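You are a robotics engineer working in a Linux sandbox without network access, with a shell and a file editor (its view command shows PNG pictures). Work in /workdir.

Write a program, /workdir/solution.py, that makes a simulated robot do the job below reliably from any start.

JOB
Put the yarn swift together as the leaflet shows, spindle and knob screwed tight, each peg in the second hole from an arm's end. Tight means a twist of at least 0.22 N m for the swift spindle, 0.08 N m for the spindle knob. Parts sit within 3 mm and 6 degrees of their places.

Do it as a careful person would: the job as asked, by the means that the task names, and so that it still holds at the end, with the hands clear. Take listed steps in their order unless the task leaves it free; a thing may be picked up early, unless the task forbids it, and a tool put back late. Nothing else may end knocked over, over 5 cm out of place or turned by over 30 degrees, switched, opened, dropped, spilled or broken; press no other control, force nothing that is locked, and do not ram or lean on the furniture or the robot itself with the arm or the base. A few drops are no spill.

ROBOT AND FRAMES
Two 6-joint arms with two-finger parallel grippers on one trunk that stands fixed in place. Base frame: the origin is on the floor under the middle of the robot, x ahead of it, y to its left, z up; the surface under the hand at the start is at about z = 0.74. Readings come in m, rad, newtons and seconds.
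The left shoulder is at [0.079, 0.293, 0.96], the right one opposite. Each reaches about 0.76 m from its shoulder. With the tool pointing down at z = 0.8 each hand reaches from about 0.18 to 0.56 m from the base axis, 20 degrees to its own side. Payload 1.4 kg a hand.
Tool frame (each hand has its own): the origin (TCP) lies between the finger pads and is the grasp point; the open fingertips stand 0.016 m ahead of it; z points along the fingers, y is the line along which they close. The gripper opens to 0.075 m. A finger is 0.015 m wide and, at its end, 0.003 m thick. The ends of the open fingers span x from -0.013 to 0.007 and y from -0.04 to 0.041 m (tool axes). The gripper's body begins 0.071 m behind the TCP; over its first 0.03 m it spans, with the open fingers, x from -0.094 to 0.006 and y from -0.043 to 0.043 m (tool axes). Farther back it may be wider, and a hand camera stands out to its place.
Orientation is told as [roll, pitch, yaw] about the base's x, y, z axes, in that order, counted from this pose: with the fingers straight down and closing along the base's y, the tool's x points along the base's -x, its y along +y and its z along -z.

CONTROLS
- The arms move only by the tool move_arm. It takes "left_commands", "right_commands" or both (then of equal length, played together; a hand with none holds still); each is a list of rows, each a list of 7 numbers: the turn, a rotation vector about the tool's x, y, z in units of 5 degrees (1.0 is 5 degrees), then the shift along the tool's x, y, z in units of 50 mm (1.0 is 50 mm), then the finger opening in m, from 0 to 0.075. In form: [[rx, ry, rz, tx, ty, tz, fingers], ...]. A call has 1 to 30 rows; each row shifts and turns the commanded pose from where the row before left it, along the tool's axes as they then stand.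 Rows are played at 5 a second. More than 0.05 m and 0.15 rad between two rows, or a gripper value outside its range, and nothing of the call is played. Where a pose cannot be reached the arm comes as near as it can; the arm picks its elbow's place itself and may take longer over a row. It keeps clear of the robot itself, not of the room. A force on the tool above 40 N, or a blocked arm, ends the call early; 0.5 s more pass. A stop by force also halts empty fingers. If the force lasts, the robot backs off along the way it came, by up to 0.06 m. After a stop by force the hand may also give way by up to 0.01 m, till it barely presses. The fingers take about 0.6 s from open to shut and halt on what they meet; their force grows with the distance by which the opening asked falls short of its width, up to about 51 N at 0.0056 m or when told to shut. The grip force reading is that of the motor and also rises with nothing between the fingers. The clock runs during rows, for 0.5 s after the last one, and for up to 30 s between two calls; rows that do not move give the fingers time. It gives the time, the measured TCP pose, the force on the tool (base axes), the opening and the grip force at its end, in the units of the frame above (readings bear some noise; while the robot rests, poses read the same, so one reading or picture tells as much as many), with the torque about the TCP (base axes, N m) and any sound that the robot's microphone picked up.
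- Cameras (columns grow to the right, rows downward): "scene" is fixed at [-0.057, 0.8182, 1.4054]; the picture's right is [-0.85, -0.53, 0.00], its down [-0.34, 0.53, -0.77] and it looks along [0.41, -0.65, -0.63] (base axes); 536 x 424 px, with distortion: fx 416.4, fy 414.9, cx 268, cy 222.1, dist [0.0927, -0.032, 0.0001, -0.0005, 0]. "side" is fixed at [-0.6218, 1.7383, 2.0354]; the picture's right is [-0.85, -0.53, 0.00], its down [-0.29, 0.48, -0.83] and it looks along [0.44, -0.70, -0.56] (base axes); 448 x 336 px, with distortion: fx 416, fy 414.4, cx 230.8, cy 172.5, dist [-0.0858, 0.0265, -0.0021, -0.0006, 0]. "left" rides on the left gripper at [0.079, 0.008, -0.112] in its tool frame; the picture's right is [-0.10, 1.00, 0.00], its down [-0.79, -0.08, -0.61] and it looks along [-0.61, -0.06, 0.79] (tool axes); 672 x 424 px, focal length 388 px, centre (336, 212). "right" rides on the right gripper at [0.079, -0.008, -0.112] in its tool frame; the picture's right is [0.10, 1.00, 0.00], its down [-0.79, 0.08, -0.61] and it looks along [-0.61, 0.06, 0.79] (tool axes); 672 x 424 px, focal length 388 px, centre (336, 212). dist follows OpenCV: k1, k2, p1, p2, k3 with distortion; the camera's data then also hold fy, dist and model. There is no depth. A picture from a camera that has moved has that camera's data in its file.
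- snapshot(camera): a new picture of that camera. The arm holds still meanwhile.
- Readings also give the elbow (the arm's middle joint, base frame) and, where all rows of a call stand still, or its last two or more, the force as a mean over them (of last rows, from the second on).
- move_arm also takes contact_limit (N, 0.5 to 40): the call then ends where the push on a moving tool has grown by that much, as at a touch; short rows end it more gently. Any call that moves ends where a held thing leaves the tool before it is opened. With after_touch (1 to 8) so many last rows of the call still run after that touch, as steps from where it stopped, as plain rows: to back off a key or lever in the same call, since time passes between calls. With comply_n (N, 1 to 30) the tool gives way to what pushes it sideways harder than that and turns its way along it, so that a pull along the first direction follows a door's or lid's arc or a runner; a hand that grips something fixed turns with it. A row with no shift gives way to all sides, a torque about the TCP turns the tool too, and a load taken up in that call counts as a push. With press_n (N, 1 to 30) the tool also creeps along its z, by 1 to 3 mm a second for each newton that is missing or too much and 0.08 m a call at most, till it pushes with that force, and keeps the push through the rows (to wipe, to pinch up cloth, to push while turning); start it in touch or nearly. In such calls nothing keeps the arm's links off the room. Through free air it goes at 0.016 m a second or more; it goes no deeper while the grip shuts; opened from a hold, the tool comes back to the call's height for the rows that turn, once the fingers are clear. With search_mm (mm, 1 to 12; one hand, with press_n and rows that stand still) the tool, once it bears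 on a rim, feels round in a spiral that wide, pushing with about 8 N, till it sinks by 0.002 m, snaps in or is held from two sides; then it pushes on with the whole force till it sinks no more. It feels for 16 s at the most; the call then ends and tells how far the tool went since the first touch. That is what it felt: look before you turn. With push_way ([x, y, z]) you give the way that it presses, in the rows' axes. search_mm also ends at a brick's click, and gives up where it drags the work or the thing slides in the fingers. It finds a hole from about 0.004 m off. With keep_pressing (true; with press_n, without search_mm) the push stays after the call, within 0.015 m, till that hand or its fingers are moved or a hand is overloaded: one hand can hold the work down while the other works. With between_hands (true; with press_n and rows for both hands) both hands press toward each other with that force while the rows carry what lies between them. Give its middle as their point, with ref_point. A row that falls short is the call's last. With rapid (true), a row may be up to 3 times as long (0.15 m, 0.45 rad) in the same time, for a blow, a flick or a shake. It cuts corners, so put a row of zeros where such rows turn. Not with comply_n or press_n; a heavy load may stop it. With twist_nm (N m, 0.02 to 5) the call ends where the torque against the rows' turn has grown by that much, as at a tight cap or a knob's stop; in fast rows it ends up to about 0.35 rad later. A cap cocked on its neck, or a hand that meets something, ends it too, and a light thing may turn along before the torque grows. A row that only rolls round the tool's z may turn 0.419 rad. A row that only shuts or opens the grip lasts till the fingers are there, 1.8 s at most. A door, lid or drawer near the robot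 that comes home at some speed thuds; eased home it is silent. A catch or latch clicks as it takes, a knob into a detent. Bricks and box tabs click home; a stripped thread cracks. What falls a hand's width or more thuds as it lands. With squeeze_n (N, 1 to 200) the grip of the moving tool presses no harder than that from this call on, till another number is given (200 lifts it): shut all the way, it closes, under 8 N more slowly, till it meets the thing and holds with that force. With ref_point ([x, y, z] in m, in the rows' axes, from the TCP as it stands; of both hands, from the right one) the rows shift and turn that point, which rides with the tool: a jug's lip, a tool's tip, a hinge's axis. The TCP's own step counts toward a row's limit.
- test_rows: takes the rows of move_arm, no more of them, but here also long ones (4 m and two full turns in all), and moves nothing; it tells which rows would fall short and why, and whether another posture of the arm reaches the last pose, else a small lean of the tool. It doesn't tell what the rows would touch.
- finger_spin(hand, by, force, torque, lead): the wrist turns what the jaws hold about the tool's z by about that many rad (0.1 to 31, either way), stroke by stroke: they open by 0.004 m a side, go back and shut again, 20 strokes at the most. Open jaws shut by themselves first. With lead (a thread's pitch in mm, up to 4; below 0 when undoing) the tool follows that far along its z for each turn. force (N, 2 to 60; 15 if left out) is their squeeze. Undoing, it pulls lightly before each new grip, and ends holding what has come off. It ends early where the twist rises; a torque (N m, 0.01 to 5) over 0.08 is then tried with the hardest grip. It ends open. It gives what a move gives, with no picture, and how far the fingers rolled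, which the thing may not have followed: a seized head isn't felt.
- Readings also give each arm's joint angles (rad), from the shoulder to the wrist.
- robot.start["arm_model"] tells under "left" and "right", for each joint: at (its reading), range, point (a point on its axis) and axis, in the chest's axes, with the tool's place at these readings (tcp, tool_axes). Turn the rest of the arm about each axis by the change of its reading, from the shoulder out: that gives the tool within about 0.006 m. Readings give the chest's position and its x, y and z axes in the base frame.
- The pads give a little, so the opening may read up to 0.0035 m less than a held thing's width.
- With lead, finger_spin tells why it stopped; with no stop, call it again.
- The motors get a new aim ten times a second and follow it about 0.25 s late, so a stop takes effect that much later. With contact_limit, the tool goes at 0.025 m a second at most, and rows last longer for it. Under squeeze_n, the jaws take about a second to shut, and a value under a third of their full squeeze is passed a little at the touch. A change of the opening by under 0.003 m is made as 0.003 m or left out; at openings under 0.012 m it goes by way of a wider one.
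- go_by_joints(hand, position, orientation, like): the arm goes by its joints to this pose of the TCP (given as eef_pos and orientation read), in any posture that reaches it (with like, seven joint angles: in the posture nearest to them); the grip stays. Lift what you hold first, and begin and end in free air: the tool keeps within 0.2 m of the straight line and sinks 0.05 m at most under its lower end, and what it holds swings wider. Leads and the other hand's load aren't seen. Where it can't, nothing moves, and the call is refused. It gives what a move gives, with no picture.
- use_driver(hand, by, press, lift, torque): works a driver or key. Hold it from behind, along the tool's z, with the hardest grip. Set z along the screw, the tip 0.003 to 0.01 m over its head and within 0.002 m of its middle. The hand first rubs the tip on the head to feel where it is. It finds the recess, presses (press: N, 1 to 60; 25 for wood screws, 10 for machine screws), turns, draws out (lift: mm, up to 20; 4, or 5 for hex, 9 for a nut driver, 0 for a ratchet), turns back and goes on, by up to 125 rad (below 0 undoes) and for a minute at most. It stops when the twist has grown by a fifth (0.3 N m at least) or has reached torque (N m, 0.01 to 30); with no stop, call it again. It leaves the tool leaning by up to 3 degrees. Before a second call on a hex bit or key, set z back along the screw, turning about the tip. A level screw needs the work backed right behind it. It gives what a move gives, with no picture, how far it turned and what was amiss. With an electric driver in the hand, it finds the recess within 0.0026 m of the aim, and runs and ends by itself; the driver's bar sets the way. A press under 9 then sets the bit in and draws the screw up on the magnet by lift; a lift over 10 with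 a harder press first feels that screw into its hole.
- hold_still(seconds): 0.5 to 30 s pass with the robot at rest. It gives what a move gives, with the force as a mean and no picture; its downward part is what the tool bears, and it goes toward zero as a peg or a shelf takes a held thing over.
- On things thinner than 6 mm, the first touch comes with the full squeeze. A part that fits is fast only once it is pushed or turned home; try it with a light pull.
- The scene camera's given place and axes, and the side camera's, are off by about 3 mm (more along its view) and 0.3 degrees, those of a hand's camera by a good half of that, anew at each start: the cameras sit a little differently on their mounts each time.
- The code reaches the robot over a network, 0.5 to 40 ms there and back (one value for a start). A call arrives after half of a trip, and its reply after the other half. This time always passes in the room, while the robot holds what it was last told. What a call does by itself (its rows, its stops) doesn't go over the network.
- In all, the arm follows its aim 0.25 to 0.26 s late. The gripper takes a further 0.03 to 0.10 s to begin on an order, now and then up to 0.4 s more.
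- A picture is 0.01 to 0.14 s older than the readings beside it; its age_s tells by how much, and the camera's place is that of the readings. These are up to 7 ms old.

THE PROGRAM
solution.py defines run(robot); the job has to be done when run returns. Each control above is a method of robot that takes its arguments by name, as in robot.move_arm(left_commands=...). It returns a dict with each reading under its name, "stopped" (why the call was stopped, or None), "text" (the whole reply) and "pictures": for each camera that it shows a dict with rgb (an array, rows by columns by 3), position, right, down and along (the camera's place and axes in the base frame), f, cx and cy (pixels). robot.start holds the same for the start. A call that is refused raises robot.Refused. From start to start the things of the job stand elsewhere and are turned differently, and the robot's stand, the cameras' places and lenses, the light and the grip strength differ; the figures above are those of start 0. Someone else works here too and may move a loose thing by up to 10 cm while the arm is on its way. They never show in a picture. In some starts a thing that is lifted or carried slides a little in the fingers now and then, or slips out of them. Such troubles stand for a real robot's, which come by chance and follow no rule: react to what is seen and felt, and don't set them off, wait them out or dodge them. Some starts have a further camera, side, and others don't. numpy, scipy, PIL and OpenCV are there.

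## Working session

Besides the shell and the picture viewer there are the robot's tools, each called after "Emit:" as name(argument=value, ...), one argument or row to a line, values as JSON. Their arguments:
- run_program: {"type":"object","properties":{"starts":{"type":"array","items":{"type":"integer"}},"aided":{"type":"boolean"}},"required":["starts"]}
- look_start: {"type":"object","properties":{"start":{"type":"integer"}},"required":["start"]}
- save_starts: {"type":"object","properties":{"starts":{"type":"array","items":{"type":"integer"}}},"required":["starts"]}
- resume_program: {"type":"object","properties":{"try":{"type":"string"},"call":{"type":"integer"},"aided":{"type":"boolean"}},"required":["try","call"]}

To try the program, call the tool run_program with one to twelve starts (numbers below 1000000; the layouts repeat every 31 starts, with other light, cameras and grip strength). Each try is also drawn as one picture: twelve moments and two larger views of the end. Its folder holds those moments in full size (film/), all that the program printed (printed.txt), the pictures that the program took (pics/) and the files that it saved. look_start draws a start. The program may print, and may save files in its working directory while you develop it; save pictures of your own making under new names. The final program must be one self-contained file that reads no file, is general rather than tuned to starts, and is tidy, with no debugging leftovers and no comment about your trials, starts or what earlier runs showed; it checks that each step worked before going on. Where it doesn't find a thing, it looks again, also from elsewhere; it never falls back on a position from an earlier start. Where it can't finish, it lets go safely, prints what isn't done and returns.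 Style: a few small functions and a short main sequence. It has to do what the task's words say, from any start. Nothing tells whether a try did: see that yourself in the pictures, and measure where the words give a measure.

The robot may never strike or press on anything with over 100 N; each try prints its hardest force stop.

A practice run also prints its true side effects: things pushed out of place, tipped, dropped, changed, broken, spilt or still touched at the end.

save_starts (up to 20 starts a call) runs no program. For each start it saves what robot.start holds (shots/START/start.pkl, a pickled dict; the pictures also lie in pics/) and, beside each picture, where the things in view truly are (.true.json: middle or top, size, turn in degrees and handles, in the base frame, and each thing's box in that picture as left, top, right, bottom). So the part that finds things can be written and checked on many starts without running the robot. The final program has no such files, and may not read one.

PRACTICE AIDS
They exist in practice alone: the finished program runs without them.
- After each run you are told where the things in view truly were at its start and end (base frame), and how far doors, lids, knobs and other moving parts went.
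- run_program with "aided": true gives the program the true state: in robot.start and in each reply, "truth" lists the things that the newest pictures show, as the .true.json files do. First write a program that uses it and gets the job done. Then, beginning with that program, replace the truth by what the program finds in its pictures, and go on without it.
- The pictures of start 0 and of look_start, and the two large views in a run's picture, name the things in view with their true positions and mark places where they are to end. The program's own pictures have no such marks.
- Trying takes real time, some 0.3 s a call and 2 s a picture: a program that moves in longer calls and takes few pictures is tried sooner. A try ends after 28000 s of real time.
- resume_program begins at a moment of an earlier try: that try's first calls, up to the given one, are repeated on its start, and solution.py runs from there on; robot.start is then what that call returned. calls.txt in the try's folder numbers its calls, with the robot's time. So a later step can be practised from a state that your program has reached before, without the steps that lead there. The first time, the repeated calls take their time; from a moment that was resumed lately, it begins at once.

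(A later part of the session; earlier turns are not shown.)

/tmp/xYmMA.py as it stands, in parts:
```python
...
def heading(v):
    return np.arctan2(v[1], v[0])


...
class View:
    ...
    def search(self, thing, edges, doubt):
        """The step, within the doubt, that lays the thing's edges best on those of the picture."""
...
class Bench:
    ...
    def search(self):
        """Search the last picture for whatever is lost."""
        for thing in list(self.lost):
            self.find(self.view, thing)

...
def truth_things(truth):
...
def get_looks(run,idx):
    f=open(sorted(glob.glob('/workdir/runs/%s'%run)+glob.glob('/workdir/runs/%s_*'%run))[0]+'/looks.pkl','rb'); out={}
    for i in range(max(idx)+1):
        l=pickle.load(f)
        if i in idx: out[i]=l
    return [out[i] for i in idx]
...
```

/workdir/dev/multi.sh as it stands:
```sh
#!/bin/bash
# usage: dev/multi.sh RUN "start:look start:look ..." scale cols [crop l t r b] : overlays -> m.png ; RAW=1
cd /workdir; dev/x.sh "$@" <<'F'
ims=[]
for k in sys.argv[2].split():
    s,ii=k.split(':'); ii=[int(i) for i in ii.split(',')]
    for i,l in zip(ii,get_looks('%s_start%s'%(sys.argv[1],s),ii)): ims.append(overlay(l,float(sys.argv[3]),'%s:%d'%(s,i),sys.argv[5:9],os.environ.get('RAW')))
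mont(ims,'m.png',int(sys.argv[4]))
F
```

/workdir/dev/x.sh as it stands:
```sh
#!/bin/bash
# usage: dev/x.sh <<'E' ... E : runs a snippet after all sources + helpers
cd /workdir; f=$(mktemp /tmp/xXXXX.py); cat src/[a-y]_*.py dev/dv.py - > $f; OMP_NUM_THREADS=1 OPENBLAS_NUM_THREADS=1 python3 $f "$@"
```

```bash
cd /workdir && grep -n ' look \|regain\|TROUB\|>> fit\|home' runs/035_start371/log.txt | awk '/fit peg right 0.62/{p=1} p' | grep -B1 -A0 'regain\|home\|TROUB' | grep -o 'look [0-9]*\|regain\|home\|TROUB' | tr '\n' ' ' | cut -c1-700; echo; grep 'PLAN\|TROUB\|>> site\|checkpoint step' runs/035_start371/log.txt | head -24 | cut -c1-110
```

```text
look 164 regain look 166 regain look 168 regain look 170 regain look 182 home look 183 regain look 185 home look 186 regain look 188 TROUB look 189 regain look 190 regain look 196 home look 197 home look 198 home look 199 home look 200 home look 201 home look 202 home look 207 home look 208 home look 209 home look 212 TROUB look 213 regain look 218 regain look 220 regain look 226 home look 227 home look 228 home look 229 home look 230 home look 231 home look 232 home look 235 home look 236 home look 237 home look 238 home look 239 home look 240 home TROUB look 253 regain look 275 home look 276 TROUB look 286 home look 287 home look 288 home look 289 home look 290 home look 291 home look 292 

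>> site 3.2 1836 [0.44 0.2 ] 165
PLAN relay knob 1.1 ('left', array([4.19, 0.  , 0.  , 0.03, 0.  ]), array([0.28, 0.6 ]))
PLAN lower foot 0.5 left [0.   0.3  0.   0.04 0.  ]
TROUBLE lay_foot the lower foot is not where it was
>> site 1.2 1836 [0.44 0.2 ] 165
PLAN lower foot 0.5 left [0.   0.3  0.   0.04 0.  ]
== checkpoint step1 call 51 t 101
PLAN upper foot 1.8 left [3.14 0.3  0.05 0.04 0.  ]
== checkpoint step2 call 71 t 125
PLAN spindle inf None None
PLAN relay spindle 7.0 ('left', array([ 0.  ,  0.6 , -0.01,  0.03,  0.  ]), array([ 0.35, -0.22]))
PLAN spindle 5.0 right [ 0.   -0.7  -0.01  0.03  0.  ]
== checkpoint step3 call 128 t 212
== checkpoint step4 call 244 t 350
PLAN ring 1.6 left [0.52 0.3  0.   0.03 0.  ]
== checkpoint step5 call 280 t 391
PLAN lower arm 1.2 left [3.14 0.3  0.03 0.03 0.  ]
== checkpoint step6 call 309 t 424
PLAN upper arm 1.5 left [3.14 0.3  0.04 0.03 0.  ]
== checkpoint step7 call 338 t 465
PLAN knob 0.7 left [0.26 0.   0.   0.03 0.  ]
== checkpoint step8 call 393 t 546
== checkpoint step9 call 491 t 666
PLAN peg 1.2 right [0.26 0.3  0.   0.02 0.  ]
```

```bash
cd /workdir && dev/multi.sh 035 "371:160,164,170,182,196,202,226,286" 0.9 4 180 130 490 424; dev/x.sh <<'E'
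idx=[135,145,150,156,158,160,164,170,176,182,188,196,202,212,226,240,275,292]
for i,l in zip(idx,get_looks('035_start371',idx)):
    th=dict(l['things']); tr={u.name:u for u in truth_things(l['truth'])}
    print(i,th['lower foot'][:2,3].round(3),round(np.degrees(heading(th['lower foot'][:3,0]))),round(np.degrees(heading(th['lower arm'][:3,0]))),end=' | ')
E
```

```text
135 [0.42 0.21] -17 -107 | 145 [0.42 0.21] -17 -110 | 150 [0.42 0.21] -17 -111 | 156 [0.42 0.2 ] -17 -108 | 158 [0.42 0.21] -17 -109 | 160 [0.42 0.2 ] -17 -108 | 164 [0.42 0.21] -17 -107 | 170 [0.42 0.21] -17 -108 | 176 [0.42 0.2 ] -16 -105 | 182 [0.42 0.2 ] -16 -106 | 188 [0.42 0.2 ] -15 -108 | 196 [0.42 0.21] -17 -109 | 202 [0.42 0.21] -21 -132 | 212 [0.42 0.21] -23 -142 | 226 [0.42 0.21] -18 -141 | 240 [0.42 0.21] -17 -110 | 275 [0.42 0.2 ] -23 -132 | 292 [0.42 0.2 ] -16 -105 | 
```

View /workdir/m.png

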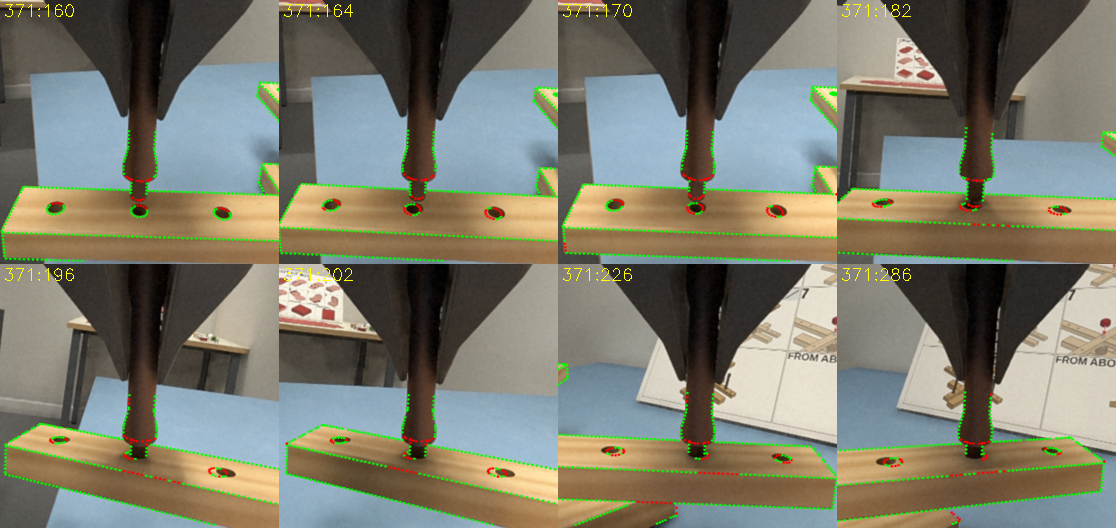

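```bash
cd /workdir && cat > dev/pegs2.py <<'E'
import re,glob,sys,collections
rows=[]
for f in sorted(sum([glob.glob('runs/%s_start*/log.txt'%r) for r in sys.argv[1:]],[])):
    cur=None; g=0
    for l in open(f):
        m=re.search(r' g (0\.\d+) ',l)
        if m and not cur: g=float(m[1])
        m=re.match(r'>> fit peg (\w+) (\S+) ',l)
        if m: cur=dict(f=f[5:-8].replace('_start',':'),hand=m[1],pitch=float(m[2]),neck=g<0.013,n=0,miss=0,looks=0,rg=0)
        elif cur:
            if l.startswith('>> peck'): cur['n']+=1
            elif l.startswith('>> regain'): cur['rg']+=1
            elif ' left off' in l or l.startswith('TROUBLE'):
                cur['ok']=' left off' in l; rows.append(cur); cur=None
G=collections.defaultdict(list)
for r in rows: G[('neck' if r['neck'] else 'head', 'p<.25' if r['pitch']<.25 else 'p<.5' if r['pitch']<.5 else 'p>.5')].append(r)
for k in sorted(G):
    v=G[k]; print(k,len(v),'mean %.1f'%(sum(r['n'] for r in v)/len(v)),'fail',sum(not r['ok'] for r in v),sorted(r['n'] for r in v))
print([(r['f'],r['neck'],r['pitch'],r['n'],r['rg']) for r in rows if not r['ok'] or r['n']>8])
E
python3 dev/pegs2.py 026 031 034 035
```

```text
('head', 'p<.25') 14 mean 4.9 fail 3 [1, 1, 1, 1, 1, 1, 2, 2, 4, 6, 6, 14, 14, 14]
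('head', 'p<.5') 37 mean 2.6 fail 2 [1, 1, 1, 1, 1, 1, 1, 1, 1, 1, 1, 1, 1, 1, 1, 1, 1, 1, 1, 1, 1, 1, 2, 2, 2, 2, 3, 3, 3, 4, 4, 4, 5, 5, 6, 8, 20]
('head', 'p>.5') 27 mean 2.8 fail 0 [1, 1, 1, 1, 1, 1, 1, 1, 2, 2, 2, 2, 2, 2, 2, 2, 2, 2, 2, 3, 3, 3, 4, 5, 6, 8, 13]
('neck', 'p<.25') 1 mean 0.0 fail 1 [0]
('neck', 'p>.5') 55 mean 2.7 fail 6 [1, 1, 1, 1, 1, 1, 1, 1, 1, 1, 1, 1, 1, 1, 1, 1, 1, 1, 1, 1, 1, 1, 1, 1, 1, 1, 1, 1, 1, 2, 2, 2, 2, 2, 2, 2, 2, 2, 2, 3, 3, 3, 3, 3, 3, 4, 4, 5, 5, 6, 7, 12, 12, 14, 14]
[('026:112', False, 0.29, 20, 0), ('026:13', False, 0.9, 13, 0), ('034:312', True, 0.6, 12, 0), ('034:324', False, 0.15, 14, 0), ('034:324', False, 0.22, 14, 0), ('035:343', False, 0.32, 3, 0), ('035:355', False, 0.14, 14, 6), ('035:371', True, 0.62, 14, 6), ('035:371', True, 0.84, 6, 2), ('035:371', True, 0.81, 7, 3), ('035:371', True, 0.65, 14, 1), ('035:371', True, 0.87, 12, 0), ('035:371', True, 0.75, 1, 2), ('035:371', True, -1.13, 0, 0)]
```

```bash
cd /workdir && awk '/fit peg .* 0.14 /{p=1} p' runs/035_start355/log.txt | grep 'PLAN\|>> fit\|TROUB\|regain\|then\|home\|left off\| look' | sed 's/>>   then//; s/np.float64//g; s/ look \([0-9]*\) .*/ L\1/' | tr -s ' ' | awk '{ if ($0 ~ /^ [\[L]/ || $0 ~ /^>> home/) printf "%s", $0; else printf "\n%s", substr($0,1,80)}' | cut -c1-420 | head -16; grep 'PLAN peg' runs/035_start355/log.txt
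```

```text
>> fit peg right 0.14 [0.82 0.4 1.64 0.98 1.64 0.41] L122 L123 L124 [-0.7 2. 3.4] L125 L126 [-0.6 -1.4 0.7] L127 L128 [-2. -1.1 0.3] L129 L130 [-0. 1.2 1.2] L131 L132 [-1.3 0.9 -3.5] L133>> home [-1.1 1.7 -5.7] -14.0 -5.7 L134>> home [ 3.2 0.2 -5.2] -14.0 -5.2 L135>> home [ 9.2 -0.6 -3.6] -14.0 -3.6 L136
>> regain peg 0.24 ((0.6), 89) L137 [1.8 0. 3. ] L138
>> regain peg 0.15 ((0.82), 86) L139 [-0.8 -1.6 2.8] L140 L141 [-1.5 -0.9 0.5] L142 L143 [0.8 1. 1.2] L144 L145 [-1.7 1.5 -0.8] L146 L147 [-0.8 0. 1.9] L148 L149 [-1.8 1.6 -2.7] L150>> home [-1.7 2.9 -3.6] -14.0 -3.6 L151>> home [ 1.2 2.8 -1.8] -14.0 -1.8 L152
>> regain peg 0.34 ((0.6), 87) L153
>> regain peg 0.32 ((0.57), 98) [ 3.5 -1.5 6.8] L154
>> regain peg 0.03 ((0.51), 91) L155 [-0.9 -2. -1.9] L156>> home [-1.1 -1.6 -0.7] -14.0 -0.7 L157
>> regain peg 0.06 ((0.6), 91)
TROUBLE set_peg the peg does not go in
>> fit peg right 0.21 [ 0.88 0.34 1.72 1.04 1.38 -1.54] L158
>> regain peg 0.11 ((0.67), 92) L159
>> regain peg 0.5 ((0.71), 93) L160 [-0.1 0.1 -7.2] L161>> home [ 0.4 0.1 -6.8] -14.0 -6.8 L162>> home [ -7.6 -20.2 -4.6] -14.0 -4.6 L163 L164 [-0.3 -1.1 -6. ] L165>> home [-0.2 -0.9 -5.6] -14.0 -5.6 L166>> home [ -8.9 -13.6 -5.5] -14.0 -5.5 L167 L168 [-2.1 1.1 -6.6] L169>> home [ 5.7 1.1 -2.2] -14.0 -2.2 L170 L171 [ 1.1 -1.9 -1.9] L172>> home [ 1. -2. -1.9] -14.0 -1.9 L173 L174 [-0.4 -0.8 -0.5] L175 L176 [ 0.6 0.2 -
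>> peg left off [-0. 0.1 1. ] tilt [ 0. -0.2] true [0.286, -0.013, 0.857] y-61 e
PLAN peg 0.8 right [1.31 0.3 0. 0.02 0. ] L179 L180 L181
>> fit peg right 0.33 [ 0.52 0.69 1.2 0.96 1.45 -0.46] L182 L183 L184 [ 0.2 0.1 -13.9] L185>> home [ 0. -1.2 -13.7] -14.0 -13.7 L186
>> peg left off [0.1 0. 1.3] tilt [-0.3 0. ] true [0.477, -0.06, 0.857] y-135 es
PLAN peg 0.5 right [1.31 0.15 0.   0.02 0.  ]
PLAN peg 0.8 right [1.31 0.3  0.   0.02 0.  ]
PLAN peg 1.6 left [4.97 0.6  0.   0.01 0.  ]
PLAN peg 1.8 right [1.31 0.6  0.   0.01 0.  ]
```

```bash
cd /workdir && dev/multi.sh 035 "355:131,132,133,134,135,160,161,162" 0.85 4 170 100 500 424; awk '/ look 131 /{p=1} p' runs/035_start355/log.txt | head -14 | cut -c1-150
```

```text
 look 131 right Larm Ufoot Lfoot block Uarm(2,-1,0|1.9) peg peg spindle. peg ring. knob.
>>   top [ 0.3  0.9 14.6]
   #466 692.2s r 9r  [0.3052, -0.0307, 0.9043] F [-0.4, -1.0, 0.0] M [0.02, -0.03, 0.02] g 0.0144 60 
>> peck peg [0. 0.] [-1.  -0.6 -6.4] [ 0.1 -0.2  0. ]
 look 132 right Larm(-1,1,-1|1.1) Ufoot Lfoot block Uarm(1,-1,1|4.7) peg peg peg. spindle. ring.
>>   then [-1.3  0.9 -3.5]
   #468 694.2s r 5r  [0.3005, -0.0274, 0.9019] F [1.2, 1.2, 0.4] M [-0.08, 0.03, 0.0] g 0.0144 60 
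 look 133 right Larm(0,0,1|1.7) Lfoot(-1,1,-0|0.4) Ufoot block Uarm(1,-0,0|1.8) peg peg peg spindle. ring.
>> home [-1.1  1.7 -5.7] -14.0 -5.7
   #470 696.3s r 6r  [0.2988, -0.0226, 0.899] F [0.6, 0.2, 1.5] M [0.19, 0.19, -0.05] g 0.0144 60 
 look 134 right Larm(-1,0,0|1.4) Lfoot(-1,1,-0|0.2) Ufoot Uarm(0,0,0|1.7) block peg! peg spindle peg ring. peg!
>> home [ 3.2  0.2 -5.2] -14.0 -5.2
   #472 700.8s r 16r  [0.2958, -0.0177, 0.8984] F [0.3, -0.2, 4.8] M [0.26, 0.13, -0.11] g 0.0147 60 
 look 135 right Larm(-1,-1,-1|2.6) Ufoot Lfoot Uarm(0,-0,0|1.1) block peg! spindle peg peg ring. peg!
```

View /workdir/m.png

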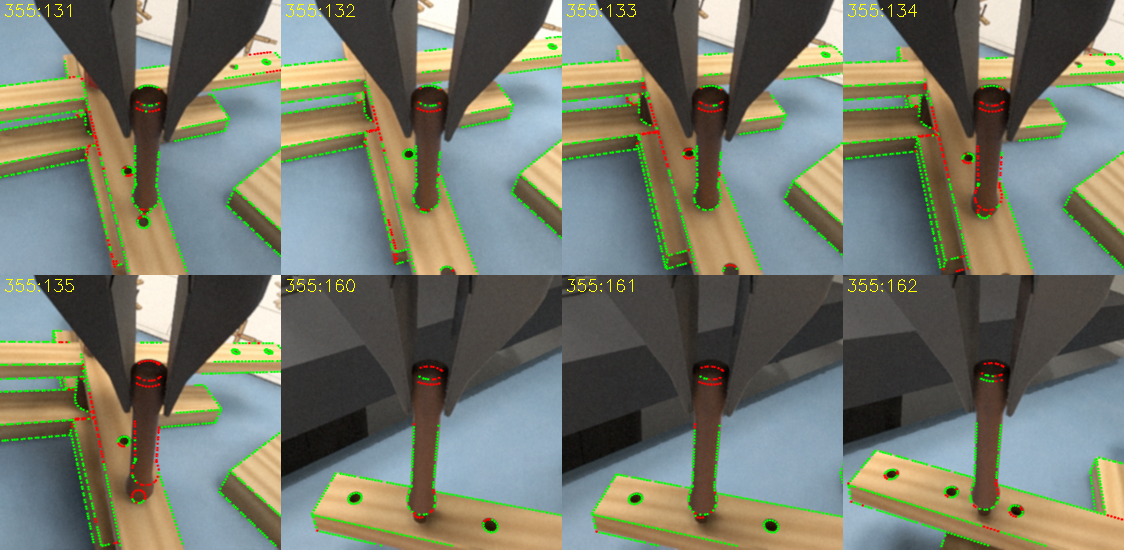

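```bash
cd /workdir && wc -l src/*.py && cat src/g_bench.py
```

```text
    95 src/a_geom.py
   167 src/b_shapes.py
   107 src/c_belief.py
    62 src/d_kin.py
   207 src/e_vision.py
   157 src/f_hand.py
   240 src/g_bench.py
   265 src/h_plan.py
   400 src/i_steps.py
   432 src/j_fit.py
    81 src/k_main.py
  2213 total


# ---------------------------------------------------------------- the bench: what is on it, and keeping track of that

class Kind(NamedTuple):
    """A kind of thing, and the patch of colour by which it is found."""
    shape: Shape
    colour: int
    patch: tuple  # its length and width
    rests: tuple  # the poses in which the thing may be, with the patch's middle over the origin


def flat(height):
    return pose(Z * (TABLE + height))


def on_side(height, shift=0.0):
    return pose((shift, 0, TABLE + height), rot(Y * np.pi / 2))


KINDS = {"leaflet": Kind(LEAFLET, WHITE, (0.02, 0.42), [pose((-0.01, 0, TABLE))]),
         "block": Kind(BLOCK, WOOD, (0.19, 0.11), [flat(0.015)]),
         "lower arm": Kind(ANY_ARM, WOOD, (0.4, 0.032), [flat(0.008)]),
         "upper arm": Kind(ANY_ARM, WOOD, (0.4, 0.032), [flat(0.008)]),
         "lower foot": Kind(ANY_FOOT, WOOD, (0.28, 0.044), [flat(0.012)]),
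         "upper foot": Kind(ANY_FOOT, WOOD, (0.28, 0.044), [flat(0.012)]),
         "knob": Kind(KNOB, RED, (0.028, 0.028), [flat(0.0115)]),
         "ring": Kind(RING, WHITE, (0.024, 0.024), [flat(0.005)]),
         "spindle": Kind(SPINDLE, BROWN, (0.03, 0.03), [flat(0.055), on_side(0.017, 0.009)]),
         "peg": Kind(PEG, BROWN, (0.09, 0.012), [on_side(0.0078)])}
TURNS_TO_TRY = {"peg": (0, np.pi), "block": (0, np.pi), "lower foot": (0, np.pi / 2)}
PEG_HOLES = [pose((x, y, 0.05)) for x in (0.015, 0.07) for y in (-0.028, 0.028)]

# How things tend to move on their carriers: on the table, in the fingers, on their seats, and the arms on the ring.
SLIDE = np.array([0.001, 0.001, 0.0001, 0.001, 0.001, 0.01])
SLIP = np.array([0.001, 0.0001, 0.001, 0.004, 0.02, 0.002])
RATTLE = np.array([0.0002, 0.0002, 0.0005, 0.004, 0.004, 0.002])
SPIN = np.array([0.0001, 0.0001, 0.0002, 0.006, 0.006, 0.02])
ROCK = np.array([0, 0, 0, 0.02, 0.02, 0])


def play(thing):
    if thing.carrier is None:
        return SLIDE * [1, 1, 1, 1, 1, 4 if lies(thing) else 1]
    return SLIP if isinstance(thing.carrier, Hand) else SPIN if thing.name == "lower arm" else RATTLE


def is_bar(thing):
    return thing.shape.radius > 0.12


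def lies(thing):
    return abs(thing.T[2, 2]) < 0.6


def patches(plan, size):
    """The likeliest few places and yaws of a patch of that size, in a plan that is 1 on its colour and -1 on the table."""
    yaws = np.arange(-18, 18) * np.pi / 36 if size[0] != size[1] else [0]
    span = np.arange(-(n := int(max(size) / 2 / STEP) + 9), n + 1) * STEP
    x, y = np.meshgrid(span, span, indexing="ij")
    scores = []
    for c, s in zip(np.cos(yaws), np.sin(yaws)):
        beyond = np.maximum(np.abs(c * x + s * y) - size[0] / 2, np.abs(c * y - s * x) - size[1] / 2)
        inside, around = (cv2.filter2D(plan, -1, part / part.sum(), borderType=cv2.BORDER_CONSTANT)
                          for part in (beyond < 0, np.abs(beyond - 0.018) < 0.007))
        scores.append((inside > 0.35) * (inside - around))
    best, which = np.max(scores, 0), np.argmax(scores, 0)
    for _ in range(3):
        cell = np.unravel_index(best.argmax(), best.shape)
        if best[cell] > 0.6:
            yield pose((*PLAN[cell], 0), rot(Z * yaws[which[cell]]))
        best[np.linalg.norm(PLAN - PLAN[cell], axis=2) < 0.02 + max(size) / 4] = 0


def levelled(T, rest):
    """The pose nearest to T in which a thing rests like that."""
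    axis = 2 if abs(rest[2, 2]) < 0.6 else 0
    return pose((*T[:2, 3], rest[2, 3]), rot(Z * heading(T[:3, axis])) @ rest[:3, :3])


class Bench:
    """The hands, the things on the table, and what the cameras have told about them."""

    def __init__(self, robot):
        self.robot, self.belief, self.view = robot, Belief(), None
        self.hands = [Hand(robot, side, self.belief) for side in ("left", "right")]
        self.parts = {name: self.belief.enter(Thing(name, kind.shape), SLIDE) for name, kind in KINDS.items() if name != "peg"}
        self.pegs = [self.belief.enter(Thing("peg", PEG, hole, self.parts["block"]), 3 * RATTLE) for hole in PEG_HOLES]
        self.stand, self.lost = Thing("stand", STAND), list(self.parts.values())
        self.table, self.site, self.missed = np.zeros(PLAN.shape[:2], np.uint8), None, None
        self.scene = Thing("camera", local=stated_pose(robot.start["pictures"]["scene"]))
        self.belief.enter(self.scene, [0.004] * 3 + [0.005] * 3)
        for hand in self.hands:
            view = View(robot.start["pictures"][hand.name], hand.camera)
            self.sight(view, Thing("fingers", finger_outline(hand.sign), carrier=hand), [])

    @property
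    def things(self):
        """All things whose place is known."""
        return [thing for thing in [*self.parts.values(), *self.pegs] if thing.chain[-1] not in self.lost]

    def around(self, thing):
        return [other for other in self.things + self.hands + [self.stand] if other is not thing]

    def forget(self, thing):
        self.belief.hand_over(thing, None)
        self.lost += [thing] * (thing not in self.lost)

    def shake(self, thing, size):
        """The thing, or whatever it stands on, may have moved."""
        for link in thing.chain:
            if link.name in KINDS:
                self.belief.loosen(link, play(link) * size)

    def sight(self, view, thing, others):
        """Fit the thing to the picture. True if it is seen, False if it is not where it should be, None if hidden."""
        found = view.fit(thing, others, 2 * self.belief.doubt(thing, view.camera) + LEEWAY)
        if found is None:
            return None
        if found.quality < 0.8:
            known = self.belief.P.copy()
            self.shake(thing, 3)
            again = view.fit(thing, others, 2 * self.belief.doubt(thing, view.camera) + LEEWAY)
            found, self.belief.P = again if again and again.quality > found.quality + 0.1 else found, known
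        for size in (0.5, 1, 2, 4, 0) if found.quality > 0.55 + min(12 * norm(found.T[:3, 3] - thing.p), 0.25) else ():
            if self.belief.surprise(thing, view.camera, found.T, found.information) < 12:
                self.belief.observe(thing, view.camera, found.T, found.information)
                return True
            self.belief.loosen(view.camera.carrier, WOBBLE * min(size, 1))
            self.shake(thing, size)
        return False

    def align(self, view):
        """While an arm's error is still large, lay the edges of all things together on its picture."""
        middle = Thing("middle", local=pose(apply(view.camera.T, 0.35 * Z)))
        for _ in range(2):
            doubt, edges = self.belief.doubt(middle, view.camera), []
            for thing in self.things:
                edges.append(view.edges(thing, self.around(thing)))
                edges[-1][0][:, :3] = apply(thing.T, edges[-1][0][:, :3]) - middle.p
            if np.trace(doubt[:3, :3]) > 0.012 ** 2 and sum(len(rows) for rows, _, _ in edges) > 80:
                step = view.search(middle, [np.concatenate(part) for part in zip(*edges)], doubt)
                self.belief.observe(middle, view.camera, moved(middle.T, step[:3], step[3:]), 4 * np.linalg.inv(doubt))

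    def follow(self, view, arm):
        """The mounted arms spin freely: try this one at every turn."""
        lower = self.parts["lower arm"]
        start, best = lower.local, (0.75, None)
        for turn in np.arange(-7, 8) * (0.11 if self.parts["upper arm"].carrier is lower else 0.21):
            lower.local = moved(start, turn=Z * turn)
            doubt = 2 * self.belief.doubt(arm, view.camera) + LEEWAY + np.diag([0] * 5 + [0.003])
            found = view.fit(arm, self.around(arm), doubt)
            if found and found.count > 60 and found.quality > best[0]:
                best = (found.quality, moved(lower.local, turn=Z * gap(arm.T, found.T)[5]))
        lower.local = start if best[1] is None else best[1]
        self.belief.loosen(lower, SPIN)

    def regain(self, hand):
        """The held thing may have pivoted between the pads: try it at every such turn, and keep one that fits far better."""
        thing, start, fits = hand.held, hand.held.local, {}
        doubt = LEEWAY + both(hand.T) @ np.diag((2 * SLIP) ** 2) @ both(hand.T).T
        for step in range(-9, 10):
            thing.local = moved(start, turn=Y * 0.05 * step, about=0.005 * Z)
            if found := self.view.fit(thing, self.around(thing), doubt):
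                fits[step] = found
        thing.local, best = start, max(fits.values(), key=lambda found: found.quality, default=None)
        P('>> regain', thing.name, 0 in fits and round(fits[0].quality, 2), best and (round(best.quality, 2), best.count))  #D
        if 0 in fits and best.count > 40 and best.quality > max(fits[0].quality + 0.35, 0.65):
            self.belief.put(thing, inv(hand.T) @ best.T, SLIP, hand)

    def look(self, hand):
        """Take a picture with this hand, and fit all known things to it."""
        self.view = view = hand.picture()
        lower, seen = self.parts["lower arm"], {}
        if hand.held:
            self.belief.loosen(hand.held, SLIP * 0.3)
        if lower.carrier is self.parts["spindle"]:
            self.belief.loosen(lower, SPIN * 0.5)
        if not hand.aligned:
            self.align(view)
        shown = {thing: len(view.edges(thing, [hand])[0]) for thing in self.things if thing.name != "leaflet"}
        for again in (False, True):
            for thing in sorted(shown, key=shown.get, reverse=True):
                if shown[thing] and seen.get(thing, False) is False:
                    if again and shown[thing] > 100 and is_bar(thing) and self.parts["spindle"] in thing.chain:
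                        self.follow(view, thing)
                    seen[thing] = self.sight(view, thing, self.around(thing))
        hand.aligned |= sum(map(bool, seen.values())) > 1
        return seen

    def candidates(self, view, colours, thing):
        """Poses at which the picture has the thing's colour and no known thing accounts for it; each with its rest."""
        kind = KINDS[thing.name]
        image = colours[..., kind.colour] - colours[..., BLUE]
        for other in self.things:
            for _, corners in other.shape.hulls if KINDS[other.name].colour == kind.colour else ():
                pixels = view.project(apply(other.T, corners)).clip(-999, 1999).astype(np.int32)
                cv2.fillConvexPoly(image, cv2.convexHull(pixels), 0)
        if thing.name == "peg" and not lies(thing):
            yield thing.T, pose(Z * thing.p[2])
        for rest in kind.rests:
            turns = TURNS_TO_TRY.get(thing.name, [0] if rest[2, 2] > 0.6 else np.arange(12) * np.pi / 6)
            for place, turn in itertools.product(patches(view.from_above(image, rest[2, 3]), kind.patch), turns):
                yield place @ pose(R=rot(Z * turn)) @ rest, rest

    def find(self, view, thing):
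        """Search the whole picture for a lost thing. The pegs tell which way round their block is."""
        colours, last, best = view.colours(), thing.local, (0.7, None)
        self.table |= view.from_above(colours[..., BLUE], TABLE) > 0.9
        riders = [other for other in [*self.parts.values(), *self.pegs] if thing in other.chain[1:]]
        for thing.local, rest in self.candidates(view, colours, thing):
            spread = np.array([0.007, 0.007, 0.001] + ([0.15] * 3 if lies(thing) else [0.005, 0.005, 0.04]))
            level = np.diag([0, 0, 1, 1, 1, 0])
            doubt = level @ self.belief.doubt(Thing("place", local=thing.T), view.camera) @ level + np.diag(spread ** 2)
            found = view.fit(thing, self.around(thing) + riders, doubt)
            if found and found.count > 20 and found.quality > 0.7 and eigh(found.information[:2, :2])[0][0] > 0.005 ** -2:
                score = found.quality
                if riders and thing.name == "block":
                    pegs = [apply(found.T @ peg.local, Z * z) for peg in riders for z in (-0.02, 0, 0.02)]
                    score += sample(colours[..., BROWN], view.project(np.array(pegs))).mean()
                elif riders:
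                    score += abs(found.T[:3, 0] @ last[:3, 0]) / 2
                best = max(best, (score, found, rest, spread), key=lambda entry: entry[0])
        thing.local = last
        if best[1]:
            _, found, rest, spread = best
            self.belief.put(thing, levelled(found.T, rest), spread * [10, 10, 0.3, 1, 1, 5])
            self.belief.observe(thing, view.camera, found.T, found.information)
            self.lost.remove(thing)

    def search(self):
        """Search the last picture for whatever is lost."""
        for thing in list(self.lost):
            self.find(self.view, thing)

    def on_table(self, poses, points):
        """For each pose, whether all these points are over what was seen of the table's top."""
        top = cv2.morphologyEx(np.pad(self.table, 30), cv2.MORPH_CLOSE, np.ones((45, 45), np.uint8))[30:-30, 30:-30]
        cells = np.round((spread_out(poses, points)[..., :2] - PLAN[0, 0]) / STEP).astype(int).clip(0, np.array(top.shape) - 1)
        return top[cells[..., 0], cells[..., 1]].all(1)
```

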